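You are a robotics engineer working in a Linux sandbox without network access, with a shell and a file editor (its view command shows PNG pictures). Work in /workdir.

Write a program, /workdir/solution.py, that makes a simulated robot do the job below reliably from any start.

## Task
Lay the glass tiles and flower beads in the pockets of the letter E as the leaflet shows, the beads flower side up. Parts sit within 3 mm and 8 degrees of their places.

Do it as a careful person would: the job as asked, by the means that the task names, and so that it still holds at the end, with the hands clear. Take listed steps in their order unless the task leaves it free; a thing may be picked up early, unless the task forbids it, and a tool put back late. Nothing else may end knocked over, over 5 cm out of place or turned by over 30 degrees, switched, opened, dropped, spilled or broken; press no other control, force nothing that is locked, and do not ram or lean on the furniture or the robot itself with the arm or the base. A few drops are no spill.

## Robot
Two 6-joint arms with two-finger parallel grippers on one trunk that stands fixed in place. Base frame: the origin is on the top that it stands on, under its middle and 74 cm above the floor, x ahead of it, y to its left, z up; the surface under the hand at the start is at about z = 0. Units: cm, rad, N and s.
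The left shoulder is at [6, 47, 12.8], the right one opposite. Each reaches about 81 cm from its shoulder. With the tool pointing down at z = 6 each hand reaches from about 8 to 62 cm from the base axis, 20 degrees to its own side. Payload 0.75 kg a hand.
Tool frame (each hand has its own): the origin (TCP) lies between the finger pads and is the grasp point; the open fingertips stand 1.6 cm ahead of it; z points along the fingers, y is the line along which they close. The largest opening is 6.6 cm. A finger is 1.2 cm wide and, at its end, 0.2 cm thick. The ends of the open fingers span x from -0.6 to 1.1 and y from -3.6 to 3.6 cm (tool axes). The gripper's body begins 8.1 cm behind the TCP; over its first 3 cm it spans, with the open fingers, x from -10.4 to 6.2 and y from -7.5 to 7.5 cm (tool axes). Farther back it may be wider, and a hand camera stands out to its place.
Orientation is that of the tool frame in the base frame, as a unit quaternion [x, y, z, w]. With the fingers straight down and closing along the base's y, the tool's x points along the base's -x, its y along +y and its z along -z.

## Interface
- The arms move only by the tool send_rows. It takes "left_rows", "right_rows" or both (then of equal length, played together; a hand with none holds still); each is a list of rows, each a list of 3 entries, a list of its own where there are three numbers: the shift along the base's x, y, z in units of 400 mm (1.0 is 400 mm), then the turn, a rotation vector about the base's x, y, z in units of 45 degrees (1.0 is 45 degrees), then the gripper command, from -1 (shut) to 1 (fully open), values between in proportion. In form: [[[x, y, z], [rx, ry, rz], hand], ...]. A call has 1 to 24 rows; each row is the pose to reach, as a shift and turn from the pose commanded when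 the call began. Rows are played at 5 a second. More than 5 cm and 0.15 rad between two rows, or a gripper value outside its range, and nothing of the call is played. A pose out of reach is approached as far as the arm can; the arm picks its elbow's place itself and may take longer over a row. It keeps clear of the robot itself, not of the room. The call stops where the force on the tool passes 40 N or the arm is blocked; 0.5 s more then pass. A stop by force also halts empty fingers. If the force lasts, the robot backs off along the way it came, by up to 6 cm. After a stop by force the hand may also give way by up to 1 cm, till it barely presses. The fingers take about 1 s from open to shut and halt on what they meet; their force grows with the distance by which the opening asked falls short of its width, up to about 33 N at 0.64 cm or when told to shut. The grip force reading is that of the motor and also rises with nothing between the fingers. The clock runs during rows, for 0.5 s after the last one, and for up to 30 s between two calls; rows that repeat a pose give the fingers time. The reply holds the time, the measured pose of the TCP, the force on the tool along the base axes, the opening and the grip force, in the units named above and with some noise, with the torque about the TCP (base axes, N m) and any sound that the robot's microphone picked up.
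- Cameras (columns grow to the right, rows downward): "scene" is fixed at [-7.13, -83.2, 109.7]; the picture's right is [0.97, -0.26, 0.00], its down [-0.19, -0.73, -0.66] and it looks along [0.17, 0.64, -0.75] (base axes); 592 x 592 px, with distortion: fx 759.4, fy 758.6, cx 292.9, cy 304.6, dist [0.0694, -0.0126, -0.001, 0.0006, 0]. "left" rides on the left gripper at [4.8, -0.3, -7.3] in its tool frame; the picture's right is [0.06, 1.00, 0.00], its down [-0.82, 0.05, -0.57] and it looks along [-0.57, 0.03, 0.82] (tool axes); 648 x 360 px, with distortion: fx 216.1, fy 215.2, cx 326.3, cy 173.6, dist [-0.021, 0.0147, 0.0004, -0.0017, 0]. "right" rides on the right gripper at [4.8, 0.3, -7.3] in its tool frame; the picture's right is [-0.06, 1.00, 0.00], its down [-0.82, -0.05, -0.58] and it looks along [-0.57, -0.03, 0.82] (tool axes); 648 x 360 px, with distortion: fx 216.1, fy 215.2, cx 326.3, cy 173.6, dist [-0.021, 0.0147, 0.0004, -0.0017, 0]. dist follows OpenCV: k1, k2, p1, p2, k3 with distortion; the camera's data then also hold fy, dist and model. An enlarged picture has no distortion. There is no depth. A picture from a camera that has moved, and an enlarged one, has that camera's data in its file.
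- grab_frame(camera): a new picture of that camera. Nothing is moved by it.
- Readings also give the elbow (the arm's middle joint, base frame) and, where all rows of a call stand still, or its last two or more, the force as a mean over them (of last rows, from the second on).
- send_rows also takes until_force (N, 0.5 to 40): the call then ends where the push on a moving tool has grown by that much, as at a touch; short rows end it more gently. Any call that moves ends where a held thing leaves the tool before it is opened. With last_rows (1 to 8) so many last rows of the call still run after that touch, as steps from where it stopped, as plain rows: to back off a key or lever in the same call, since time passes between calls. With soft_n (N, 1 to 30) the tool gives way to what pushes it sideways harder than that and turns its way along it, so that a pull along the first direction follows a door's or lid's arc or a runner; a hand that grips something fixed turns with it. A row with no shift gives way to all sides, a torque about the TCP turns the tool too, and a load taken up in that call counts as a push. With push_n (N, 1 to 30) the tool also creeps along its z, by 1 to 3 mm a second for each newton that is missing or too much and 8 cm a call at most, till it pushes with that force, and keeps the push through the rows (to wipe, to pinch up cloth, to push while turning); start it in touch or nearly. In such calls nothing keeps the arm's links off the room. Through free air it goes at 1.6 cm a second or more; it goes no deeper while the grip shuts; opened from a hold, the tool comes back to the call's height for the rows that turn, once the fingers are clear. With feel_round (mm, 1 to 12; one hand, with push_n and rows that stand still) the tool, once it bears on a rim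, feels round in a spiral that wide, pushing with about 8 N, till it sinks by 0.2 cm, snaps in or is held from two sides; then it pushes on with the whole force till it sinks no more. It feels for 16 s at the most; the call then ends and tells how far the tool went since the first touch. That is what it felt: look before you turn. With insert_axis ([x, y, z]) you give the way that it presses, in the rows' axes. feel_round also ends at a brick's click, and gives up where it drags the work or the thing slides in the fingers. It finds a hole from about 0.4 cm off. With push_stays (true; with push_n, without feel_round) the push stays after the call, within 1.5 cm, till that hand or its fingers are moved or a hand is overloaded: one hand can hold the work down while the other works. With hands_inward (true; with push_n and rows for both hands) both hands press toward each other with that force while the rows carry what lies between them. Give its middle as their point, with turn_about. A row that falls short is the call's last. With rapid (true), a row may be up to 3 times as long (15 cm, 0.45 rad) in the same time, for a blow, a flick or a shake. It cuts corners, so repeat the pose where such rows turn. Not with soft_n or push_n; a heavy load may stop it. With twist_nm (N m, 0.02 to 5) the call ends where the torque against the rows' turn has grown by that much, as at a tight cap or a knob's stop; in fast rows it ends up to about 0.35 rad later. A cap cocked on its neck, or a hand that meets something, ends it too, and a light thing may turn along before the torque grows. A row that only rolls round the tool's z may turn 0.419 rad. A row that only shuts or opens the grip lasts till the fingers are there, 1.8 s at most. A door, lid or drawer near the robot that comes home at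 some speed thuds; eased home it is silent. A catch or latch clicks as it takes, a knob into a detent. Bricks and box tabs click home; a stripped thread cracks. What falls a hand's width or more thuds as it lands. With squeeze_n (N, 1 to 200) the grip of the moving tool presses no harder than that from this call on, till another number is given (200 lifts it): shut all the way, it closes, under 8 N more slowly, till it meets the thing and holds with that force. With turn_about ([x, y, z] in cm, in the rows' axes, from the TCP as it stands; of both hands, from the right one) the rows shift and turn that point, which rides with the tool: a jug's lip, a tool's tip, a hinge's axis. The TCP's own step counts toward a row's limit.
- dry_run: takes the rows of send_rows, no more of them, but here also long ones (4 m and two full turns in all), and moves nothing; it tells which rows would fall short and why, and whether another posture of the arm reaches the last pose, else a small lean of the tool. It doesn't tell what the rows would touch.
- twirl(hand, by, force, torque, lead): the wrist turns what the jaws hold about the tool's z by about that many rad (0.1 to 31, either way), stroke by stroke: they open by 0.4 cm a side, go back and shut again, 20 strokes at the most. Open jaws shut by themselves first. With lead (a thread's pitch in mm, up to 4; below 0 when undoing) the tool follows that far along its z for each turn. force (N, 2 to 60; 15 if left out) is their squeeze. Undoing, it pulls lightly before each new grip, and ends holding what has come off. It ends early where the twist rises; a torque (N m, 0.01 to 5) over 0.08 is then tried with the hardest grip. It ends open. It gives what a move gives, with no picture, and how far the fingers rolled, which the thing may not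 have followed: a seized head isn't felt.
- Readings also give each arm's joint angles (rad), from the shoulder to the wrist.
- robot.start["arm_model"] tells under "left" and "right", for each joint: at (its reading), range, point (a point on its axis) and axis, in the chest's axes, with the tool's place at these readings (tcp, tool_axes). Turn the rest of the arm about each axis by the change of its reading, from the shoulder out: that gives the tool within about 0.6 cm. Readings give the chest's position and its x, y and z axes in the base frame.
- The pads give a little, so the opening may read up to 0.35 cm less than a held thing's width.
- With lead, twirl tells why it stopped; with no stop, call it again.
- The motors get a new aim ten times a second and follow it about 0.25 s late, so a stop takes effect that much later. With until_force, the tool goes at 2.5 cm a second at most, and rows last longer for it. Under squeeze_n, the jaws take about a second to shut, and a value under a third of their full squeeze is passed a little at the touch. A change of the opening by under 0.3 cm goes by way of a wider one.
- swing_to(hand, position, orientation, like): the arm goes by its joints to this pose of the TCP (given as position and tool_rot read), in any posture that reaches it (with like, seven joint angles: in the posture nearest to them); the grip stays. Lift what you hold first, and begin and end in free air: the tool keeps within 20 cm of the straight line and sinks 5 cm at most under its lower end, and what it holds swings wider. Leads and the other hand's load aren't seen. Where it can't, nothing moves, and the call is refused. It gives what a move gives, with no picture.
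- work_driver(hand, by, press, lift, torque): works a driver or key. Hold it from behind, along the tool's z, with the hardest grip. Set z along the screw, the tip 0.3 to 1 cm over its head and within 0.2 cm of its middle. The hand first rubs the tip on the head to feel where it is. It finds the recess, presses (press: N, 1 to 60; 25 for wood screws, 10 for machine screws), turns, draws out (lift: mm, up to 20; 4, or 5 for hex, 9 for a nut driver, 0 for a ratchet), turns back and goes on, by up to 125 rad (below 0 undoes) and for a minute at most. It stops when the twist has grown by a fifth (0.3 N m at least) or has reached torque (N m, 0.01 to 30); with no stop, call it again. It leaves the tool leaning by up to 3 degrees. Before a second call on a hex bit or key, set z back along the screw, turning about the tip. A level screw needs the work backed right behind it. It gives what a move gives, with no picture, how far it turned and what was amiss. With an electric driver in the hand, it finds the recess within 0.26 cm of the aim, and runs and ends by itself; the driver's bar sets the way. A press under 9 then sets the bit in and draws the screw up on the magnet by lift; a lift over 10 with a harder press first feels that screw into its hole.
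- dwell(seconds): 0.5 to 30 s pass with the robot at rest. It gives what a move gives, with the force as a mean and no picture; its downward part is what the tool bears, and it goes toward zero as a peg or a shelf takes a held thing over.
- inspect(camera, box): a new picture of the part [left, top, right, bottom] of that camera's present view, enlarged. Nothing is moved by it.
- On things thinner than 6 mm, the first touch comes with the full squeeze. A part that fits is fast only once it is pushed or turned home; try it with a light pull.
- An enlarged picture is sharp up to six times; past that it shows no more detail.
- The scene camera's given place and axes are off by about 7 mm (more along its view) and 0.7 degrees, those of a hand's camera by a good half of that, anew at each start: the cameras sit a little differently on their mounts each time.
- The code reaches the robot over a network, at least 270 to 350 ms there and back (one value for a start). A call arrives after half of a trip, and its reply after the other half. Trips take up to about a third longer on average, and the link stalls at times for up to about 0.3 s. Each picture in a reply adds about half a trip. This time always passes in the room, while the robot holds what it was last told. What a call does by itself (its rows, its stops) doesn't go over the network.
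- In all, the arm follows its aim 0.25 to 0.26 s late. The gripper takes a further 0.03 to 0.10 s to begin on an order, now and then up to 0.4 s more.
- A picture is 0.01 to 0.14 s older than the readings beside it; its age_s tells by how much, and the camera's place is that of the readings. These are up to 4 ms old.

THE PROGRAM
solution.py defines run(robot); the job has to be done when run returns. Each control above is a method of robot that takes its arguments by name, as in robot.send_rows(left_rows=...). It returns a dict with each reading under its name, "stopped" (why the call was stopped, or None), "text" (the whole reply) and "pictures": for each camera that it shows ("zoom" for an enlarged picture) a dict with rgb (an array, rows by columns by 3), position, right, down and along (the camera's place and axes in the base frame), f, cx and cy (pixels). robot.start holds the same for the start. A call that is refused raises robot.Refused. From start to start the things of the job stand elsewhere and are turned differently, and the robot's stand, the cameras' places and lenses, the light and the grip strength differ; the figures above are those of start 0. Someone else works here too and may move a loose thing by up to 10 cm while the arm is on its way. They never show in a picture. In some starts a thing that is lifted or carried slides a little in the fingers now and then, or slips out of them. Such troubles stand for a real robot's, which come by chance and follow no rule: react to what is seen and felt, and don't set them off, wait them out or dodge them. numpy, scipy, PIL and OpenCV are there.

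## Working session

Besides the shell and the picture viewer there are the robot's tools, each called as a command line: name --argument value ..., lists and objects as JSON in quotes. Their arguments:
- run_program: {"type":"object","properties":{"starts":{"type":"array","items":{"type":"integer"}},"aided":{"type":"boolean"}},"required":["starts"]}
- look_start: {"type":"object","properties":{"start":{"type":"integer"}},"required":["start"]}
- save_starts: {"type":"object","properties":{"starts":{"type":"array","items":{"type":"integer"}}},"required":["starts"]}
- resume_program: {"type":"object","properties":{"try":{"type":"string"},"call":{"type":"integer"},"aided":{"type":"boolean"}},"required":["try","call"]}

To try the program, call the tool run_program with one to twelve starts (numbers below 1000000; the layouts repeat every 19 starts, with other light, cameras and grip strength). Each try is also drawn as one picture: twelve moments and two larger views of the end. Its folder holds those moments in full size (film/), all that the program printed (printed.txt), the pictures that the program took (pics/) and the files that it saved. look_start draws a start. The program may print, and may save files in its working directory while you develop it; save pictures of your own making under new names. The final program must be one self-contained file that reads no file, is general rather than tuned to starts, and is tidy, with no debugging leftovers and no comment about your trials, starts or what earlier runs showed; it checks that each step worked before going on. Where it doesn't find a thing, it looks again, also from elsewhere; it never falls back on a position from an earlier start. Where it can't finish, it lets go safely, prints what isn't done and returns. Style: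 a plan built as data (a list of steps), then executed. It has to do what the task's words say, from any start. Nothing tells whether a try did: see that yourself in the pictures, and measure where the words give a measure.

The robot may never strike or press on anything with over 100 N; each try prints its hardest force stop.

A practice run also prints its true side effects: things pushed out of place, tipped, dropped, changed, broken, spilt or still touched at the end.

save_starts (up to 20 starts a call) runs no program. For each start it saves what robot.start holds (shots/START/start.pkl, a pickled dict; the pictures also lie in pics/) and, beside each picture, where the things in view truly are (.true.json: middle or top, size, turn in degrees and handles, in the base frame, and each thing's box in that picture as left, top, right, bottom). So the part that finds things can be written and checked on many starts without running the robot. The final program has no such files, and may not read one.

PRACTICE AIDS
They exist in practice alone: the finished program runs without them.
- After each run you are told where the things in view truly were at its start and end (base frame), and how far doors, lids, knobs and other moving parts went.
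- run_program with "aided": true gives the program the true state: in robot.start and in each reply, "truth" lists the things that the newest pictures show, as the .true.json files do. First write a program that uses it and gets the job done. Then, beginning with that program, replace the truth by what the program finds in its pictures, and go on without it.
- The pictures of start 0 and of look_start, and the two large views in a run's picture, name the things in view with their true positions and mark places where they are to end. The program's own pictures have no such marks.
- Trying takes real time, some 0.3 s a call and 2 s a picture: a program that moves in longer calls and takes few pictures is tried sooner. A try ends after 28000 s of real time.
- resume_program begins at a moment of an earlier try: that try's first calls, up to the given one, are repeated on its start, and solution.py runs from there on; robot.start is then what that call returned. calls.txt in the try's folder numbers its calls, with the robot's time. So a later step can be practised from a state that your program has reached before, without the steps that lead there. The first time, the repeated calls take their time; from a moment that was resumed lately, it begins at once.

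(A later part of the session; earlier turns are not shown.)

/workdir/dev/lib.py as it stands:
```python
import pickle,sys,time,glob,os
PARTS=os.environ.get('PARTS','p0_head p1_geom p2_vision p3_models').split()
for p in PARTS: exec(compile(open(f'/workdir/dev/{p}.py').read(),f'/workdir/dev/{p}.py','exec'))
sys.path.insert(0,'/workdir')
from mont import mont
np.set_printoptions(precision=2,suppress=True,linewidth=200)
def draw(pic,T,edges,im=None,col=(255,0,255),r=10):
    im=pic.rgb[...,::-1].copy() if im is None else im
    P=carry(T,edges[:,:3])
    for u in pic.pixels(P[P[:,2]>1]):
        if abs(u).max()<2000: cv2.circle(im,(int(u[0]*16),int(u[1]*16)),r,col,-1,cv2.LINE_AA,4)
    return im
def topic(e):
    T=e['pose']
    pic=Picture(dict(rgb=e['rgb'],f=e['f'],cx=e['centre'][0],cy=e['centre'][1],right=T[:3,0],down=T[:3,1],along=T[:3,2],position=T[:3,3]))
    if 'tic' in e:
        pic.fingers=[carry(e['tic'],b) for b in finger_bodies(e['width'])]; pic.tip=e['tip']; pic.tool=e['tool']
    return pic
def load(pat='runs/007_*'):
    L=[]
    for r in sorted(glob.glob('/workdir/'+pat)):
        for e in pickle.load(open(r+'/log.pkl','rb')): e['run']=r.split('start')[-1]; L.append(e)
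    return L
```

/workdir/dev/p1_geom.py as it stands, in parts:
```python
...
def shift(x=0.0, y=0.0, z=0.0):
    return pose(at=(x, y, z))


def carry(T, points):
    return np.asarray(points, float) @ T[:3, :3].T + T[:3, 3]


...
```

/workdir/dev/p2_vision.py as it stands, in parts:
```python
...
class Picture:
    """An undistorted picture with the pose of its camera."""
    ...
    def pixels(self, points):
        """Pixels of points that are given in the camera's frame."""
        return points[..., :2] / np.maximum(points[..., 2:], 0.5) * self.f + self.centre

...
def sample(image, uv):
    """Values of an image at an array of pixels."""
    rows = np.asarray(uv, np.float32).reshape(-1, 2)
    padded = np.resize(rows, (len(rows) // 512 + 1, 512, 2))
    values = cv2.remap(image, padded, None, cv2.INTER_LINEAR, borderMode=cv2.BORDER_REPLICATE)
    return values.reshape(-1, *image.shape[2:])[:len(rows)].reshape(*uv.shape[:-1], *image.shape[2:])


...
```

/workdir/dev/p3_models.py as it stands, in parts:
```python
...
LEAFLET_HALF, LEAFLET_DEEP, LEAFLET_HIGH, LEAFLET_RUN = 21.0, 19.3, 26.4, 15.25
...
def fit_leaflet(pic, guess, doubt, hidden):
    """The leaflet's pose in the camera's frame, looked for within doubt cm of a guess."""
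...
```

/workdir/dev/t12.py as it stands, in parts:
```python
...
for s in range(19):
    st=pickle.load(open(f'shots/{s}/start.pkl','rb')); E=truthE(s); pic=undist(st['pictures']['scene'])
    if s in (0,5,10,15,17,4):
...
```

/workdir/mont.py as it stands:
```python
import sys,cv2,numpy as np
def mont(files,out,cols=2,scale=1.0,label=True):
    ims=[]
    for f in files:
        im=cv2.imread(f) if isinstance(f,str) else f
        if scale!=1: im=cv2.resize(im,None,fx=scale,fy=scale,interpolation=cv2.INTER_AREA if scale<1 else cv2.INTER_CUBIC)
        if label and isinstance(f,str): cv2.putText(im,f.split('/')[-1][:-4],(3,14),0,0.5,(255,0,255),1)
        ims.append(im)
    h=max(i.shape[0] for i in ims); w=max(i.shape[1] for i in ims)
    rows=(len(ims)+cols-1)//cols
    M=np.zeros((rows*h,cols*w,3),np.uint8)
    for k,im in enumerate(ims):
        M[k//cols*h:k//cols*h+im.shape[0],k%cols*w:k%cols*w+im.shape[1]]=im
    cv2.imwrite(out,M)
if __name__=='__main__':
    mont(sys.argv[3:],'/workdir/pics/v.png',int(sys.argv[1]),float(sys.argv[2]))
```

```bash
cd /workdir && cat dev/p6_job.py dev/p9_dev.py build.py dev/ed.py
```

```text
# ------------------------------------------------------------------ the job

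LEAFLET_STEPS = [('green', [(0, 0), (0, 2), (3, 2), (6, 0), (6, 2)]),
                 ('yellow', [(0, 1), (2, 0), (4, 0), (6, 1)]),
                 ('blue', [(3, 0), (3, 3)]), ('red', [(0, 3), (6, 3)]),
                 ('white', [(1, 0), (3, 1), (5, 0)])]
COLOURS = {pocket: colour for colour, pockets in LEAFLET_STEPS for pocket in pockets}
REST = np.array([25, 0, 24, 0, 0])


class Job:
    def __init__(self, robot):
        self.robot, self.table = robot, Table()
        self.arms = [Arm(robot, 'left'), Arm(robot, 'right')]
        self.scenes, self.scene_error, self.scene_letter = [], np.eye(4), None
        self.empty_spots, self.lost_at = [], None
        self.load = None
        DEV['job'] = self  # DEV

    # moving

    def travel(self, arm, tip):
        """Move to a pose by a free route, if there is one."""
        for chain in routes(arm, tip, self.table.obstacles())[:3]:
            if arm.can_follow(chain):
                arm.follow(chain)
                log('   went', arm.side, arm.polar(tip), len(chain), (tip - arm.tip())[:3, 3] * 10)  # DEV
                return True
        log('   no route', arm.side, arm.polar(tip))  # DEV
        return False

    def park(self, arm):
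        rest = arm.from_polar(*REST)
        if norm((arm.tip() - rest)[:3, 3]) > 4 and not self.travel(arm, rest):
            raise Trouble('the arm has no way back')

    def go(self, arm, tip):
        self.park(self.arms[arm is self.arms[0]])
        return self.travel(arm, tip)

    def view(self, arms, target, height, turn=0.0):
        """Take a picture of a point from above, with whichever of these hands does it best."""
        lack = self.table.obstacles()
        options = [(cost, arm, tip) for arm in arms for cost, tip in viewpoints(arm, target, height, turn, lack)]
        for _, arm, tip in sorted(options, key=lambda option: option[0])[:8]:
            arm.opening = SHUT if arm.holding() else WIDEST
            if self.go(arm, tip):
                return arm.look(WIDE_BOX)
        raise Trouble('no hand can look there')

    def scene(self):
        high, wide = self.robot.start['pictures']['scene']['rgb'].shape[:2]
        pic = Picture(self.robot.inspect(camera='scene', box=[0, 0, wide, high])['pictures']['zoom'])
        pic.pose = self.scene_error @ pic.pose
        keep(pic)  # DEV
        return pic

    # finding the letter and the leaflet

    def find_letter(self, pic, least, hidden):
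        """Search a whole picture for the letter."""
        fits = [fit_letter(pic, inv(pic.pose) @ guess, 1.0, hidden, self.table.filled) for guess in letter_guesses(pic, hidden)]
        fit = max(fits, key=lambda fit: fit.found * fit.share)
        log('find letter', fit.found, fit.share, deg(pic.grounded(fit.pose, LETTER_TOP)))  # DEV
        if fit.share < least or fit.found < 80:
            return False
        self.table.letter = pic.grounded(fit.pose, LETTER_TOP)
        return True

    def hand_mask(self, pic):
        """The pixels that the fingers and what they hold cover."""
        held = [carry(self.load.seen, 1.05 * self.load.shape.corners)] if self.load and pic.fingers else []
        return pic.mask(pic.fingers + held, 3)

    def track_letter(self, pic, doubt):
        """The letter's pose in a hand's picture, or None if it is not where it was."""
        guess, hidden = inv(pic.pose) @ self.table.letter, self.hand_mask(pic)
        fit = fit_letter(pic, guess, doubt, hidden, self.table.filled)
        if fit.share < 0.8 and doubt < 1.5:
            fit = fit_letter(pic, guess, 1.5, hidden, self.table.filled)
        log('  letter', fit.found, fit.share, deg(inv(self.table.letter) @ pic.pose @ fit.pose))  # DEV
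        if fit.share < 0.65 or fit.found < 25 or apart(pic.pose @ fit.pose, self.table.letter) > max(1.8, doubt - 2.2):
            return None
        self.table.letter = pic.grounded(fit.pose, LETTER_TOP)
        return fit.pose

    def refind_letter(self, arm):
        """Look for the letter from high above its last place, and then with the scene camera."""
        for turn in (0, 1.0, -1.0):
            pic = self.view([arm], self.table.letter[:3, 3], 20, turn)
            if self.find_letter(pic, 0.7, self.hand_mask(pic)):
                return
            self.park(arm)
            pic = self.scene()
            if self.find_letter(pic, 0.5, self.hand_mask(pic)):
                return
        raise Trouble('the letter is not to be seen')

    def overviews(self):
        """Pictures of the whole table: the scene camera's, then the hands' from high up."""
        yield self.scenes[-1]
        for arm in self.arms:
            for lean in (0, 0.4):
                arm.sweep([38, 0.9 * arm.sign, 30, 0, lean])
                yield arm.look(WIDE_BOX)
            arm.sweep(REST)

    def get_bearings(self):
        """Draw the arms back, and find the letter and the leaflet behind it."""
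        self.scenes.append(self.scene())
        for arm in self.arms:
            arm.sweep(REST)
        self.scenes.append(self.scene())
        table, done = self.table, False
        for pic in self.overviews():
            hidden = self.hand_mask(pic)
            if table.letter is None and self.find_letter(pic, 0.5, hidden) and not pic.fingers:
                self.scene_letter = table.letter
            if table.letter is not None and table.leaflet is None:
                fit = fit_leaflet(pic, inv(pic.pose) @ shift(*table.letter[:2, 3] + [18, 0]), 20, hidden)
                log('leaflet', fit.found, fit.share, deg(level(pic.pose @ fit.pose, 0)))  # DEV
                if fit.found > 50 and fit.share > 0.4:
                    table.leaflet = level(pic.pose @ fit.pose, 0)
            if table.leaflet is not None:
                return
        raise Trouble('the letter or the leaflet is not to be seen')

    def calibrate(self, arm):
        """Learn from three views of the letter where the fingertips and the camera truly are."""
        views, fingers, usual = [], [], arm.tool_in_camera @ TIP
        for height, turn in ((11, 0), (9, -0.8), (7, 0.8)):
            pic = self.view([arm], self.table.letter[:3, 3], height, turn * arm.sign)
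            fit = fit_fingers(pic, usual, pic.width)
            if fit.share > 0.7:
                fingers.append(untwist(inv(usual) @ fit.pose))
            log('  fingers', fit.share, deg(inv(usual) @ fit.pose))  # DEV
            seen = self.track_letter(pic, 6)
            if seen is None:
                self.refind_letter(arm)
                raise Trouble('the letter had been moved')
            views.append((pic.tool, seen))
        if not fingers:
            raise Trouble('the fingertips are not to be seen')
        arm.tip_in_camera = usual @ twist(np.median(fingers, 0))
        if not arm.calibrate(views):
            raise Trouble('the views of the letter do not agree')
        self.table.letter = arm.locate(pic).grounded(seen, LETTER_TOP)
        log('  letter at', deg(self.table.letter))  # DEV

    # finding the parts

    def take_stock(self):
        """Set the scene camera right by the letter, and list the parts that it shows."""
        if self.scene_letter is not None and apart(self.table.letter, self.scene_letter) < 3.5:
            self.scene_error = shift(*(self.table.letter - self.scene_letter)[:2, 3])
            self.table.leaflet = self.scene_error @ self.table.leaflet
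        for pic in self.scenes[::-1]:
            pic.pose = self.scene_error @ pic.pose
        self.note_parts(self.scenes[-1])
        log('stock', self.scene_error[:2, 3], len(self.table.loose))  # DEV

    def note_parts(self, pic):
        """Bring the list of loose parts up to date with a picture."""
        table = self.table
        view = Overview(pic, 0.9, 0.25, table.covered(pic) | self.hand_mask(pic))
        spots = view.spots()
        for xy, colour in spots:
            part = min(table.loose, key=lambda part: part.distance(xy), default=None)
            if part is None or part.distance(xy) > 2.4:
                if colour != 'white' or all(norm(xy - empty) > 2.4 for empty in self.empty_spots):
                    table.loose.append(Part(colour, shift(*xy)))
                    log('  new part', colour, xy)  # DEV
            elif pic.fingers and not part.measured and view.shows(xy, 1.2):
                part.pose = shift(*xy)
                part.colour = part.colour if colour == 'white' else colour
        for part in table.loose[:]:
            unseen = all(part.distance(xy) > 2.4 for xy, _ in spots)
            if pic.fingers and not part.measured and unseen and view.shows(part.pose[:2, 3], 3.0):
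                log('  gone', part.colour, part.pose[:2, 3])  # DEV
                table.loose.remove(part)
        return view

    def search(self, colour):
        """Look over the table until a loose part of this colour turns up."""
        targets = [] if self.lost_at is None else [(self.lost_at, 16, turn) for turn in (0, 1.5, -1.5)]
        targets += [(part.pose[:3, 3], 10, 0) for part in self.table.loose if part.colour == 'white' and not part.measured]
        targets += [(target, 22, 0) for target in grid([27, 48, 5], [14, 40, -14, -40], [0])]
        for number, (target, height, turn) in enumerate(targets):
            try:
                self.note_parts(self.view(self.arms, target, height, turn))
            except Trouble:
                self.recover()
            if number % 4 == 0:
                self.note_parts(self.scene())
            if any(part.colour == colour for part in self.table.loose):
                return
        self.empty_spots = []
        raise Trouble(f'no {colour} part is to be seen')

    def measure(self, pic, part, doubt):
        """Fit a loose part in a hand's picture; if it is not there, strike it off."""
        hidden, guess = pic.mask(pic.fingers, 2), inv(pic.pose) @ part.pose
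        if part.measured:
            spans, shapes = (doubt, doubt, doubt / 2, 0.12), [part.shape]
        else:
            spans, shapes, guess = (1.0, 1.0, 0, np.pi / 4), [TILE, BEAD], guess @ shift(z=0.2)
        fits = [(fit_part(pic, guess, shape, spans, (0.5, 0.5, 0.3, 0.015, 0.015, 0.1), hidden), shape) for shape in shapes]
        fit, shape = max(fits, key=lambda pair: pair[0].score)
        colour = part_colour(pic, fit.pose, shape, hidden)
        log('  part', part.colour, colour, np.array([(f.share, f.score) for f, _ in fits]).ravel(), deg(inv(part.pose) @ pic.pose @ fit.pose), 'at', (pic.pose @ fit.pose)[:3, 3], abs(petals(pic, fit.pose)))  # DEV
        if fit.share < 0.45 or colour is None or shape is not shape_of(colour):
            self.table.loose.remove(part)
            self.lost_at = part.pose[:3, 3]
            self.empty_spots.append(part.pose[:2, 3])
            raise Trouble('the part is not where it was')
        turn = np.angle(petals(pic, fit.pose)) / 8 if shape.round else 0
        part.seen = fit.pose @ flat(0, 0, 0, turn)
        part.colour, part.pose, part.measured = colour, level(pic.pose @ part.seen), True

    # choosing

    def picks(self, part):
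        period = part.shape.period if part.measured else np.pi / 4
        return holds(self.arms, part.pose, period, self.table.obstacles(but=part))

    def drops(self, pocket):
        return holds(self.arms, self.table.seat(pocket), shape_of(COLOURS[pocket]).period, self.table.obstacles(letter=False))

    def choose(self, pocket):
        """The loose part for this pocket that leaves the best ones for the other pockets of its colour."""
        colour = COLOURS[pocket]
        if all(part.colour != colour for part in self.table.loose):
            self.search(colour)
        parts = [part for part in self.table.loose if part.colour == colour]
        pockets = [pocket] + [p for p in COLOURS if COLOURS[p] == colour and p != pocket and p not in self.table.filled]
        picks, drops = [self.picks(part) for part in parts], [self.drops(p) for p in pockets]
        costs = np.array([[effort(pick, drop) + 3 * part.failures for part, pick in zip(parts, picks)] for drop in drops])
        log('choose', pocket, colour, costs.round(1).tolist())  # DEV
        costs[0] -= 2 * NO_WAY
        return parts[linear_sum_assignment(costs)[1][0]]

    def ways(self, part, pocket):
        """The holds on a part, the best first, each with whether it serves the pocket too."""
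        picks, drops = self.picks(part), self.drops(pocket)
        direct = [(cost, pick, True) for cost, pick, _ in pairs(picks, drops)]
        relayed = [(pick.cost + RELAY_COST + (drops[0].cost if drops else 0), pick, False) for pick in picks]
        ways = {}
        for _, pick, serves in sorted(direct + relayed, key=lambda way: way[0]):
            ways.setdefault(id(pick), (pick, serves))
        return list(ways.values())

    # handling

    def pick(self, part, hold):
        """Put the fingers round a part, looking as they go down, and lift it."""
        arm = hold.arm
        log('pick', arm.side, part.colour, part.pose[:3, 3], arm.polar(hold.tip), hold.cost, hold.opening)  # DEV
        arm.opening = hold.opening
        if not self.go(arm, shift(z=2.4) @ hold.tip):
            return False
        part.pose = turned_like(part.pose, yaw_of(hold.tip), part.shape.period)
        self.measure(arm.look(CLOSE_BOX), part, 0.9)
        tip = grip_pose(part.pose, yaw_of(part.pose), hold.lean)
        arm.step(shift(z=1.1) @ tip, turn=True)
        arm.settle(shift(z=1.0) @ tip, (hold.opening - 2.2) / 5, 0.4, 3)
        for _ in range(3):
            arm.settle(tip, 0.2, 0.09, 3)
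            self.measure(arm.look(CLOSE_BOX), part, 0.3)
            tip = grip_pose(part.pose, yaw_of(part.pose), hold.lean)
            miss = (tip - arm.tip())[:3, 3]
            log('  grip miss', miss * 10)  # DEV
            if norm(miss[:2]) < 0.3 and abs(miss[2]) < 0.13:
                break
        else:
            raise Trouble('the fingers do not get round the part')
        arm.grip(SHUT)
        self.table.loose.remove(part)
        self.load, part.arm, part.lean = part, arm, hold.lean
        held = inv(arm.tip_in_camera) @ part.seen
        part.seen = arm.tip_in_camera @ shift(y=-held[1, 3]) @ held
        log('  shut', arm.width(), deg(shift(z=-0.45) @ pose(rot_y(np.pi)) @ held))  # DEV
        arm.step(shift(z=2.5) @ tip)
        self.check_load(arm.look(CLOSE_BOX))
        return True

    def check_load(self, pic):
        """Make sure that the part is still held, and see how it sits in the fingers."""
        part = self.load
        if not part.arm.holding():
            raise Trouble('the part is not in the fingers')
        hidden = pic.mask(pic.fingers, 1)
        fit = fit_part(pic, part.seen, part.shape, (0.1, 0.1, 0, 0), (0.05, 0.05, 0.05, 0.01, 0.02, 0.03), hidden)
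        fresh = fit_part(pic, part.seen, part.shape, (0.6, 0.1, 0.5, 0.1), (0.3, 0.1, 0.3, 0.02, 0.15, 0.05), hidden)
        log('  held', pic.width, fit.share, fit.score, deg(inv(part.seen) @ fit.pose), fresh.share, fresh.score, deg(inv(part.seen) @ fresh.pose))  # DEV
        part.seen = fresh.pose if fresh.score > fit.score + 0.08 else fit.pose
        log('  grip height', deg(pose(rot_y(np.pi)) @ inv(part.arm.tip_in_camera) @ part.seen))  # DEV

    def carrying_look(self):
        """A wide picture from the carrying hand. If the part has slid in the fingers, it is measured afresh."""
        part, arm = self.load, self.load.arm
        pic = arm.look(WIDE_BOX)
        fit = fit_part(pic, part.seen, part.shape, (0.2, 0.1, 0, 0), (0.2, 0.1, 0.005, 0.005, 0.005, 0.03), pic.mask(pic.fingers, 1))
        log('  still', pic.width, fit.share, fit.score, deg(inv(part.seen) @ fit.pose))  # DEV
        if not arm.holding() or fit.share < 0.6 or norm((fit.pose - part.seen)[:3, 3]) > 0.06:
            self.check_load(arm.look(CLOSE_BOX))
        return pic

    def bringing(self, place, height, turn=True):
        """The tip pose that brings the held part to a height over a place."""
        part, arm = self.load, self.load.arm
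        held = inv(arm.tip_in_camera) @ part.seen
        now = arm.tip() @ held
        goal = pose(place[:3, :3] if turn else now[:3, :3], carry(place, [0, 0, height]))
        return goal @ inv(held)

    def sight_pocket(self, pocket, doubt):
        """The pose of a pocket's seat as the carrying hand sees it, and the held part's pose in that seat's frame."""
        part, arm = self.load, self.load.arm
        pic = self.carrying_look()
        letter = self.track_letter(pic, doubt)
        if letter is None:
            return None, None
        seat = pic.pose @ letter @ shift(*pocket_at(pocket) - [0, 0, POCKET_DEPTH])
        seat = turned_like(seat, yaw_of(pic.pose @ part.seen), part.shape.period)
        miss = untwist(inv(seat) @ pic.pose @ part.seen)
        log('  MISS', miss * [10, 10, 10, 57.3, 57.3, 57.3], arm.reading[arm.side + '_ft_force'])  # DEV
        return seat, miss

    def insert(self, pocket):
        """Carry the held part over its pocket, line it up by sight, set it in and let go."""
        part, arm = self.load, self.load.arm
        for drop in [drop for drop in self.drops(pocket) if drop.arm is arm and drop.lean == part.lean][:4]:
            seat = turned_like(self.table.seat(pocket), yaw_of(drop.tip), part.shape.period)
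            if self.go(arm, self.bringing(seat, 2.2)):
                break
        else:
            return self.set_down(pocket)
        log('drop', pocket, arm.polar(drop.tip), drop.cost, drop.opening)  # DEV
        pushed = False
        for attempt in range(14):
            seat, miss = self.sight_pocket(pocket, 0.5 if attempt else 4)
            if seat is None:
                self.refind_letter(arm)
                raise Trouble('the letter had been moved')
            off, height, askew = np.abs(miss[:2]).max(), miss[2], norm(miss[3:])
            if pushed and height < 0.28 and off < 0.17:
                break
            aligned = off < (0.11 if attempt < 6 else 0.15) and askew < 0.05 and height < 1.2
            pushed = aligned and not pushed
            if pushed:
                arm.step(self.bringing(seat, -0.15, turn=False), touching=True)
            elif askew > 0.05 or off > 0.45 or height > 2:
                arm.step(self.bringing(seat, 1.45), turn=True)
            else:
                arm.step(self.bringing(seat, 0.78, turn=False))
        else:
            raise Trouble('the part does not go into its pocket')
        self.release(drop.opening)
        self.table.filled.append(pocket)
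        self.check_pocket(arm.look(WIDE_BOX), pocket)

    def release(self, opening):
        arm, self.load = self.load.arm, None
        arm.grip(opening)
        arm.step(shift(z=2.4) @ arm.tip())

    def check_pocket(self, pic, pocket):
        letter = self.track_letter(pic, 0.5)
        if letter is None:
            return
        seat, shape = letter @ shift(*pocket_at(pocket) - [0, 0, POCKET_DEPTH]), shape_of(COLOURS[pocket])
        hidden = pic.mask(pic.fingers, 2)
        fit = fit_part(pic, seat, shape.sunk, (0.3, 0.3, 0, 0.12), (0.3, 0.3, 0.002, 0.002, 0.002, 0.1), hidden)
        flower = petals(pic, fit.pose)
        log('SEATED', pocket, part_colour(pic, fit.pose, shape, hidden), fit.share, fit.score, deg(inv(seat) @ fit.pose), abs(flower), np.degrees(np.angle(flower)) / 8)  # DEV

    def set_down(self, pocket=None):
        """Lay the held part on a free piece of the table, from where it goes well into its pocket."""
        part, arm, table = self.load, self.load.arm, self.table
        lack, ground = table.obstacles(), Overview(self.scenes[-1], 0, 0.25, table.covered(self.scenes[-1]))
        drops, options = self.drops(pocket) if pocket else [], []
        spots = [spot for spot in grid(np.arange(10, 45, 3.0), np.arange(-33, 34, 3.0), [0])
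                 if lack(pointing(spot + [0, 0, GRIP_HEIGHT], 0), WIDEST) < 0.1 and table.room(spot) > 5.5]
        middle = np.mean([arm.shoulder] + [drop.arm.shoulder for drop in drops[:1]], 0) * [0, 0.45, 0] + [18, 0, 0]
        spots = [spot for spot in sorted(spots, key=lambda spot: norm(spot - middle)) if ground.plain(spot[:2])]
        for spot in spots[:24]:
            place = flat(*spot, yaw_of(table.letter))
            ways = holds(self.arms, place, part.shape.period, lack)
            puts = [put for put in ways if put.arm is arm and put.lean == part.lean]
            if puts:
                options.append((puts[0].cost + (effort(ways, drops) if drops else 0), place, puts[0]))
        for cost, place, put in sorted(options, key=lambda option: option[0])[:5]:
            log('set down', place[:2, 3], cost, arm.polar(put.tip))  # DEV
            place = turned_like(place, yaw_of(put.tip), part.shape.period)
            if not self.go(arm, self.bringing(place, 7) @ shift(x=-3.5)):
                continue
            self.note_parts(self.carrying_look())
            if table.room(place[:3, 3]) > 4.5 and self.go(arm, self.bringing(place, 1.5)):
                arm.step(self.bringing(place, 0.7), turn=True)
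                arm.step(self.bringing(place, -0.1, turn=False), touching=True)
                arm.step(self.bringing(place, -0.3, turn=False), touching=True)
                part.pose = level(arm.tip() @ inv(arm.tip_in_camera) @ part.seen)
                log('  put', part.pose[:3, 3])  # DEV
                table.loose.append(part)
                return self.release(3.7)
        raise Trouble('there is no room to lay the part down')

    def fill(self, pocket):
        """Get the right part into a pocket, by way of the table if one hand cannot do it alone."""
        for _ in range(6):
            if not self.load:
                self.fetch(pocket)
            if self.load:
                self.insert(pocket)
            if pocket in self.table.filled:
                return
        raise Trouble('the pocket is still empty')

    def fetch(self, pocket):
        """Choose a part for a pocket, look at it closely and pick it up."""
        part = self.choose(pocket)
        ways = self.ways(part, pocket)
        if not part.measured:
            pic = self.view([ways[0][0].arm] if ways else self.arms, part.pose[:3, 3] + [0, 0, 0.6], 8)
            self.note_parts(pic)
            if part not in self.table.loose:
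                self.lost_at = part.pose[:3, 3]
                return
            self.measure(pic, part, 1.0)
            if part.colour != COLOURS[pocket]:
                return
            ways = self.ways(part, pocket)
        part.failures += 1
        for hold, serves in ways[:8]:
            if self.pick(part, hold):
                part.failures -= 1
                return None if serves else self.set_down(pocket)
        raise Trouble('the part is out of reach')

    def recover(self):
        """After a trouble: note a lost part, and lift the hands clear."""
        if self.load and not self.load.arm.holding():
            self.lost_at, self.load = self.load.arm.tip()[:3, 3] * [1, 1, 0], None
        for arm in self.arms:
            if arm.tip()[2, 3] < CRUISE - 0.5:
                try:
                    arm.step(shift(z=CRUISE - arm.tip()[2, 3]) @ arm.tip())
                except Trouble:
                    pass

    def finish(self):
        for arm in self.arms:
            self.park(arm)


Step = namedtuple('Step', 'name action args')


def make_plan(job):
    return ([Step('find the letter and the leaflet', job.get_bearings, ())]
            + [Step(f'calibrate the {arm.side} hand', job.calibrate, (arm,)) for arm in job.arms]
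            + [Step('list the parts', job.take_stock, ())]
            + [Step(f'lay a {colour} part in pocket {pocket}', job.fill, (pocket,)) for pocket, colour in COLOURS.items()]
            + [Step('draw the hands back', job.finish, ())])


def run(robot):
    job = Job(robot)
    for step in make_plan(job):
        log('=====', step.name)  # DEV
        for _ in range(5):
            try:
                step.action(*step.args)
                break
            except Trouble as trouble:
                log('TROUBLE', trouble)  # DEV
                job.recover()
        else:
            print('Not done:', step.name)
            job.finish()
            return


import pickle, time, traceback
DEV = dict(clock=0.0, pics=[], job=None, t0=time.process_time())
np.set_printoptions(precision=2, suppress=True, linewidth=200)


def log(*args):
    text = ' '.join('%.2f' % a if isinstance(a, float) else str(a) for a in args)
    with open('log.txt', 'a') as f:
        f.write('%6.1f p%d %s\n' % (DEV['clock'], len(DEV['pics']) - 1, text))


def keep(pic, arm=None):
    t = DEV['job'].table
    e = dict(f=pic.f, centre=pic.centre, pose=pic.pose.copy(), letter=t.letter, leaflet=t.leaflet, filled=list(t.filled),
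             loose=[(p.colour, p.pose, p.measured) for p in t.loose], clock=DEV['clock'])
    if arm:
        e.update(side=arm.side, tool=pic.tool, tip=pic.tip, tic=arm.tip_in_camera, width=pic.width, errors=arm.errors,
                 held=getattr(arm, 'held', None))
    DEV['pics'].append(e)
    if len(DEV['pics']) % 10 == 0:
        dump()


def dump():
    pickle.dump(DEV['pics'], open('log.pkl', 'wb'))


def deg(T):
    return untwist(T) * [10, 10, 10, 57.3, 57.3, 57.3]


real_run = run


def run(robot):
    try:
        real_run(robot)
    except Exception:
        log(traceback.format_exc())
        print(traceback.format_exc()[-900:])
    log('cpu', time.process_time() - DEV['t0'])
    dump()
import sys,re
final='final' in sys.argv
parts='p0_head p1_geom p2_vision p3_models p3b_parts p4_arm p5_table p6_job'.split()
text='\n\n\n'.join(open(f'/workdir/dev/{p}.py').read().strip('\n') for p in parts)+'\n'
if final:
    text=''.join(l for l in text.splitlines(True) if not l.rstrip().endswith('# DEV'))
else:
    text+=open('/workdir/dev/p9_dev.py').read()
    for a in sys.argv[1:]:
        if a.endswith('.py'): text+='\n'+open(a).read()
compile(text,'solution.py','exec')
open('/workdir/solution.py','w').write(text)
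print(len(text.splitlines()),'lines')
def sub(f,a,b,n=1):
    s=open('/workdir/dev/'+f).read(); assert s.count(a)>=1 and (n==0 or s.count(a)==n),(f,s.count(a),a); open('/workdir/dev/'+f,'w').write(s.replace(a,b))
```

```bash
cd /workdir && cat dev/show.py rep.py push.py; ls runs runs/011* dev; nproc; free -g
```

```text
# usage: show.py RUN cols scale idx...   (overlay of the program's knowledge when the picture was taken)
import os
os.environ['PARTS']='p0_head p1_geom p2_vision p3_models p3b_parts p4_arm p5_table'
exec(open('/workdir/dev/lib.py').read())
def log(*a): pass
def runpics(run):
    d=glob.glob(f'/workdir/runs/{run}')[0]
    L=pickle.load(open(d+'/log.pkl','rb')); F=sorted(glob.glob(d+'/pics/*zoom.png'),key=lambda f:int(os.path.basename(f).split('_')[0]))
    return L,F
def getpic(L,F,k):
    e=dict(L[k]); e['rgb']=cv2.imread(F[k])[...,::-1]; pic=topic(e); pic.width=e.get('width'); return e,pic
if __name__=='__main__':
    L,F=runpics(sys.argv[1]); ims=[]
    for k in sys.argv[4:]:
        raw=k.endswith('r'); k=int(k.rstrip('r'))
        e,pic=getpic(L,F,k); im=pic.rgb[...,::-1].copy()
        if not raw:
            if e['letter'] is not None:
                T=inv(pic.pose)@e['letter']; draw(pic,T,letter_edges(T,e['filled']),im)
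            for c,P,m in e['loose']:
                T=inv(pic.pose)@P; draw(pic,T,shape_of(c).outline(T),im,(0,255,255) if m else (255,255,0),8)
        cv2.putText(im,'%d t%.0f'%(k,e['clock']),(3,16),0,0.6,(0,0,255),2); ims.append(im)
    mont(ims,'/workdir/pics/v.png',int(sys.argv[2]),float(sys.argv[3]))
import sys,glob,re,numpy as np
for d in sorted(glob.glob(f'/workdir/runs/{sys.argv[1]}*')):
    L=open(d+'/log.txt').read().splitlines(); print('##',d.split('/')[-1],'seated',sum('SEATED' in l for l in L),'miss',sum('MISS' in l for l in L),'held',sum(' held ' in l for l in L),L[-1][:40]); step=''
    for l in L:
        if '=====' in l: step=l.split('=====')[1].replace(' lay a ','').replace(' part in pocket','')
        if re.search(r'TROUBLE|SHORT|no route|set down|Traceback|NOTE'+(sys.argv[2] if len(sys.argv)>2 else ''),l): print('  ',step,'|',' '.join(l.split())[:150])
import sys,glob,re,numpy as np
np.set_printoptions(precision=2,suppress=True,linewidth=200)
def vec(l,k=0): return np.array([float(x) for x in re.findall(r'\[(.*?)\]',l)[k].split()])
R=[];S=[]
for d in sorted(glob.glob(f'/workdir/runs/{sys.argv[1]}*')):
    last=None;pend=None
    for l in open(d+'/log.txt'):
        if '=====' in l: step=l.split('=====')[1].strip(); last=pend=None
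        if 'MISS' in l:
            m=vec(l)
            if pend is not None:
                (R if pend[2] else S).append((d[-8:],step[6:],l.split()[1],pend[0],pend[1],m,pend[3]))
            pend=None; last=m
        elif ' step ' in l and last is not None: pend=(last,vec(l),'touch' in l,'turn' in l); last=None
print(len(R),'pushes; fails:')
for r in R:
    if r[5][2]>2.8 or abs(r[5][:2]).max()>1.7: print(r[0],r[1].replace(' part in pocket',''),r[2],r[3][:3],r[5])
A=np.array([r[5] for r in R if r[5][2]<2.8]); print('height ok',np.percentile(A[:,2],[0,5,50,95,100]),'lat',np.percentile(abs(A[:,:2]).max(1),[50,90,100]))
for name,sel in (('turn',lambda r:r[6]),('down',lambda r:not r[6] and r[3][2]>11),('fix',lambda r:not r[6] and r[3][2]<=11)):
    A=np.array([r[5] for r in S if sel(r)]); print(name,len(A),'lat',np.percentile(abs(A[:,:2]).max(1),[25,50,75,90,100]),'z',np.percentile(A[:,2],[0,10,50,90,100]))
dev:
e2.py
e3.py
e4.py
ed.py
k1.py
k2.py
k3.py
k4.py
l0.py
l1.py
lib.py
o1.pkl
p0_head.py
p1_geom.py
p2_vision.py
p3_models.py
p3b_parts.py
p4_arm.py
p5_table.py
p6_job.py
p9_dev.py
show.py
t1.py
t10.py
t11.py
t12.py
t2.py
t3.py
t4.py
t5.py
t6.py
t7.py
t8.py
t9.py
v1.py
v2.py
v3.py

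runs:
002_start4
003_start4
004_start4
005_start23
005_start4
006_start0
007_start1
007_start12
007_start15
007_start17
007_start30
007_start4
007_start5
007_start9
008_start1
008_start4
009_start1
009_start4
010_start1
010_start4
011_start0
011_start1
011_start12
011_start3
011_start4
011_start7

runs/011_start0:
calls.txt
film
film.png
log.pkl
log.txt
pics
printed.txt
solution.py

runs/011_start1:
calls.txt
film
film.png
log.pkl
log.txt
pics
printed.txt
solution.py

runs/011_start12:
calls.txt
film
film.png
log.pkl
log.txt
pics
printed.txt
solution.py

runs/011_start3:
calls.txt
film
film.png
log.pkl
log.txt
pics
printed.txt
solution.py

runs/011_start4:
calls.txt
film
film.png
log.pkl
log.txt
pics
printed.txt
solution.py

runs/011_start7:
calls.txt
film
film.png
log.pkl
log.txt
pics
printed.txt
solution.py
2
               total        used        free      shared  buff/cache   available
Mem:               3           0           3           0           0           3
Swap:              0           0           0
```

```bash
cd /workdir && python3 rep.py 011 | head -120
```

```text
## 011_start0 seated 10 miss 73 held 15  820.3 p265 cpu 55.46
   green (6, 0) | 179.8 p50 TROUBLE the part is not where it was
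   yellow (2, 0) | 415.6 p125 TROUBLE the part does not go into its pocket
   blue (3, 3) | 541.9 p165 no route left [21.87 2.88 21. 1.56 0. ]
   blue (3, 3) | 603.2 p183 TROUBLE the pocket is still empty
   blue (3, 3) | 673.2 p206 TROUBLE the pocket is still empty
   blue (3, 3) | 743.2 p229 TROUBLE the pocket is still empty
   blue (3, 3) | 778.8 p247 TROUBLE the pocket is still empty
   blue (3, 3) | 813.7 p265 TROUBLE the pocket is still empty
## 011_start1 seated 16 miss 88 held 23  787.6 p209 cpu 41.14
   red (6, 3) | 559.9 p161 SHORT [ 2.75 0.32 -0.9 0.05 -0.02 0.17] None
   red (6, 3) | 559.9 p161 TROUBLE the hand did not get where it was sent
   red (6, 3) | 560.9 p161 SHORT [ 2.62 -0.16 4.62 -0. -0.01 -0. ] None
   red (6, 3) | 560.9 p161 set down [ 13. -12.] 0.42 [59.4 -1.45 0.7 0.21 0.21]
   red (6, 3) | 560.9 p161 no route left [63.9 -1.44 6.7 0.2 0.15]
   red (6, 3) | 560.9 p161 set down [ 10. -12.] 0.43 [59.12 -1.5 0.7 0.26 0.21]
   red (6, 3) | 560.9 p161 no route left [63.57 -1.48 6.7 0.24 0.15]
   red (6, 3) | 560.9 p161 set down [ 16. -12.] 0.48 [59.83 -1.4 0.7 0.16 0.21]
   red (6, 3) | 560.9 p161 no route left [64.37 -1.39 6.7 0.15 0.15]
   red (6, 3) | 560.9 p161 set down [10. -3.] 0.53 [50.14 -1.49 0.7 -0.54 0.21]
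   red (6, 3) | 560.9 p161 no route left [54.15 -1.53 6.7 -0.49 0.15]
   red (6, 3) | 560.9 p161 set down [13. 12.] 1.10 [35.68 -1.37 0.7 0.13 0.21]
   red (6, 3) | 560.9 p161 no route left [40.24 -1.36 6.7 0.12 0.15]
   red (6, 3) | 560.9 p161 TROUBLE there is no room to lay the part down
   red (6, 3) | 566.0 p161 set down [ 13. -12.] 0.42 [59.4 -1.45 0.7 0.21 0.21]
   red (6, 3) | 566.0 p161 no route left [63.9 -1.44 6.7 0.2 0.15]
   red (6, 3) | 566.0 p161 set down [ 10. -12.] 0.43 [59.12 -1.5 0.7 0.26 0.21]
   red (6, 3) | 566.0 p161 no route left [63.57 -1.48 6.7 0.24 0.15]
   red (6, 3) | 566.0 p161 set down [ 16. -12.] 0.48 [59.83 -1.4 0.7 0.16 0.21]
   red (6, 3) | 566.0 p161 no route left [64.37 -1.39 6.7 0.15 0.15]
   red (6, 3) | 566.0 p161 set down [10. -3.] 0.53 [50.14 -1.49 0.7 -0.54 0.21]
   red (6, 3) | 566.0 p161 no route left [54.15 -1.53 6.7 -0.49 0.15]
   red (6, 3) | 566.0 p161 set down [13. 12.] 1.10 [35.68 -1.37 0.7 0.13 0.21]
   red (6, 3) | 566.0 p161 no route left [40.24 -1.36 6.7 0.12 0.15]
   red (6, 3) | 566.0 p161 TROUBLE there is no room to lay the part down
   red (6, 3) | 571.0 p161 set down [ 13. -12.] 0.42 [59.4 -1.45 0.7 0.21 0.21]
   red (6, 3) | 571.0 p161 no route left [63.9 -1.44 6.7 0.2 0.15]
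   red (6, 3) | 571.0 p161 set down [ 10. -12.] 0.43 [59.12 -1.5 0.7 0.26 0.21]
   red (6, 3) | 571.0 p161 no route left [63.57 -1.48 6.7 0.24 0.15]
   red (6, 3) | 571.0 p161 set down [ 16. -12.] 0.48 [59.83 -1.4 0.7 0.16 0.21]
   red (6, 3) | 571.0 p161 no route left [64.37 -1.39 6.7 0.15 0.15]
   red (6, 3) | 571.0 p161 set down [10. -3.] 0.53 [50.14 -1.49 0.7 -0.54 0.21]
   red (6, 3) | 599.5 p164 TROUBLE the part is not where it was
## 011_start12 seated 16 miss 122 held 23  840.5 p242 cpu 36.26
   yellow (0, 1) | 251.3 p62 TROUBLE the letter had been moved
   blue (3, 0) | 409.1 p111 TROUBLE the letter had been moved
   blue (3, 3) | 443.2 p122 TROUBLE the part is not where it was
   blue (3, 3) | 467.3 p128 TROUBLE the letter had been moved
   red (0, 3) | 539.9 p157 TROUBLE the part does not go into its pocket
   red (0, 3) | 573.0 p174 TROUBLE the part does not go into its pocket
   red (6, 3) | 627.3 p190 TROUBLE the letter had been moved
   white (3, 1) | 707.9 p212 TROUBLE the fingers do not get round the part
   white (3, 1) | 728.1 p216 TROUBLE the fingers do not get round the part
   white (3, 1) | 748.2 p220 TROUBLE the fingers do not get round the part
   white (3, 1) | 768.4 p224 TROUBLE the fingers do not get round the part
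## 011_start3 seated 16 miss 86 held 18  682.3 p192 cpu 30.93
## 011_start4 seated 16 miss 93 held 19  644.3 p184 cpu 28.13
## 011_start7 seated 16 miss 83 held 16  600.9 p176 cpu 27.90
   green (6, 2) | 191.4 p50 TROUBLE the part is not where it was
```

View /workdir/runs/011_start12/film.png

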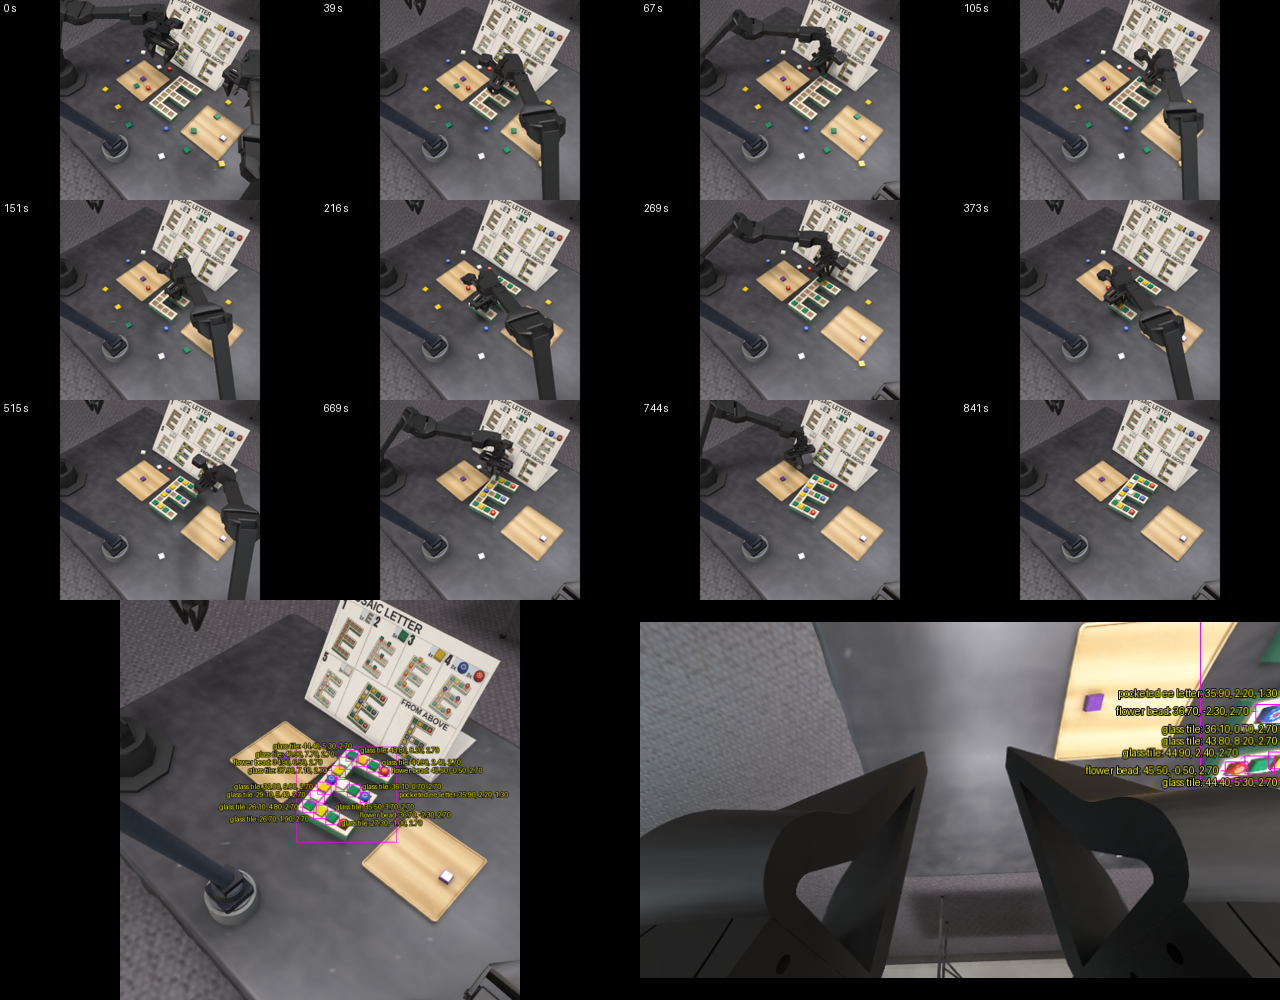

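```bash
cd /workdir && cat dev/lib.py; ls shots; ls shots/0 shots/0/pics; cat shots/0/pics/000_scene.true.json | head -c 1500
```

```text
import pickle,sys,time,glob,os
PARTS=os.environ.get('PARTS','p0_head p1_geom p2_vision p3_models').split()
for p in PARTS: exec(compile(open(f'/workdir/dev/{p}.py').read(),f'/workdir/dev/{p}.py','exec'))
sys.path.insert(0,'/workdir')
from mont import mont
np.set_printoptions(precision=2,suppress=True,linewidth=200)
def draw(pic,T,edges,im=None,col=(255,0,255),r=10):
    im=pic.rgb[...,::-1].copy() if im is None else im
    P=carry(T,edges[:,:3])
    for u in pic.pixels(P[P[:,2]>1]):
        if abs(u).max()<2000: cv2.circle(im,(int(u[0]*16),int(u[1]*16)),r,col,-1,cv2.LINE_AA,4)
    return im
def topic(e):
    T=e['pose']
    pic=Picture(dict(rgb=e['rgb'],f=e['f'],cx=e['centre'][0],cy=e['centre'][1],right=T[:3,0],down=T[:3,1],along=T[:3,2],position=T[:3,3]))
    if 'tic' in e:
        pic.fingers=[carry(e['tic'],b) for b in finger_bodies(e['width'])]; pic.tip=e['tip']; pic.tool=e['tool']
    return pic
def load(pat='runs/007_*'):
    L=[]
    for r in sorted(glob.glob('/workdir/'+pat)):
        for e in pickle.load(open(r+'/log.pkl','rb')): e['run']=r.split('start')[-1]; L.append(e)
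    return L
0
1
10
11
12
13
14
15
16
17
18
2
3
4
5
6
7
8
9
shots/0:
pics
start.pkl

shots/0/pics:
000_left.json
000_left.png
000_left.true.json
000_right.json
000_right.png
000_right.true.json
000_scene.json
000_scene.png
000_scene.true.json
{"time_s": 0.0, "things": [{"name": "pocketed ee letter", "centre": [34.9, 6.2, 1.3], "size": [13.2, 22.2, 2.5], "yaw": 92.0, "tilt": 0, "foot_top_z": [0.0, 2.5], "box": [320, 272, 455, 338]}, {"name": "glass tile", "centre": [49.9, 27.9, 0.6], "size": [2.2, 2.2, 1.2], "yaw": -94.0, "tilt": 0, "foot_top_z": [0.0, 1.2]}, {"name": "glass tile", "centre": [7.4, 11.8, 0.6], "size": [2.2, 2.2, 1.2], "yaw": 34.0, "tilt": 0, "foot_top_z": [0.0, 1.2], "box": [232, 303, 249, 318]}, {"name": "glass tile", "centre": [5.3, 30.1, 0.6], "size": [2.2, 2.2, 1.2], "yaw": -34.0, "tilt": 0, "foot_top_z": [0.0, 1.2], "box": [205, 241, 219, 254]}, {"name": "flower bead", "centre": [40.0, 40.0, 0.6], "size": [2.2, 2.2, 1.2], "yaw": 62.0, "tilt": 0, "foot_top_z": [0.0, 1.2]}, {"name": "glass tile", "centre": [11.7, 19.4, 0.6], "size": [2.2, 2.2, 1.2], "yaw": -35.0, "tilt": 0, "foot_top_z": [0.0, 1.2], "box": [246, 272, 261, 286]}, {"name": "glass tile", "centre": [18.7, 10.9, 0.6], "size": [2.2, 2.2, 1.2], "yaw": 106.0, "tilt": 0, "foot_top_z": [0.0, 1.2], "box": [290, 296, 306, 310]}, {"name": "flower bead", "centre": [41.6, 24.4, 0.6], "size": [2.2, 2.2, 1.2], "yaw": 133.0, "tilt": 0, "foot_top_z": [0.0, 1.2], "box": [382, 230, 392, 240]}, {"name": "glass tile", "centre": [43.0, -7.3, 0.6], "size": [2.2, 2.2, 1.2], "yaw": -26.0, "tilt": 0, "foot_top_z": [0.0, 1.2], "box": [446, 342, 460, 356]}, {"name": "glass tile", "centre": [6.0, -14.5, 0.6], "size": [2.2, 2.2, 1.2], "yaw": -180.0, "tilt": 0, 
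```

```bash
cd /workdir && cat > dev/lf.py <<'EOF'
import os,json
os.environ['PARTS']='p0_head p1_geom p2_vision p3_models p3b_parts'
exec(open('/workdir/dev/lib.py').read())
ims=[]
for s in range(19):
    st=pickle.load(open(f'shots/{s}/start.pkl','rb'))
    d=st['pictures']['scene']
    if s==0: print(d.keys())
    K=np.array([[d['f'],0,d['cx']],[0,d.get('fy',d['f']),d['cy']],[0,0,1]])
    K2=K.copy(); K2[1,1]=K2[0,0]
    d=dict(d); d['rgb']=cv2.undistort(np.ascontiguousarray(d['rgb']),K,np.array(d['dist']),None,K2)
    pic=Picture(d)
    tr=json.load(open(f'shots/{s}/pics/000_scene.true.json'))['things']
    E=[t for t in tr if 'letter' in t['name']][0]
    fit=fit_leaflet(pic,inv(pic.pose)@shift(E['centre'][0]+18,E['centre'][1]),20,None)
    u,v=np.meshgrid(np.linspace(1,-1,420),np.linspace(1,0,300))
    P=np.stack([v*LEAFLET_RUN,u*LEAFLET_HALF,v*LEAFLET_HIGH],-1)
    im=sample(pic.rgb,pic.pixels(carry(fit.pose,P)))[...,::-1].copy()
    cv2.putText(im,str(s),(3,20),0,0.7,(0,0,255),2); ims.append(im)
mont(ims,'pics/v.png',4,1.0)
EOF
python3 dev/lf.py
```

```text
dict_keys(['position', 'right', 'down', 'along', 'f', 'cx', 'cy', 'fy', 'dist', 'model', 'age_s', 'rgb'])
```

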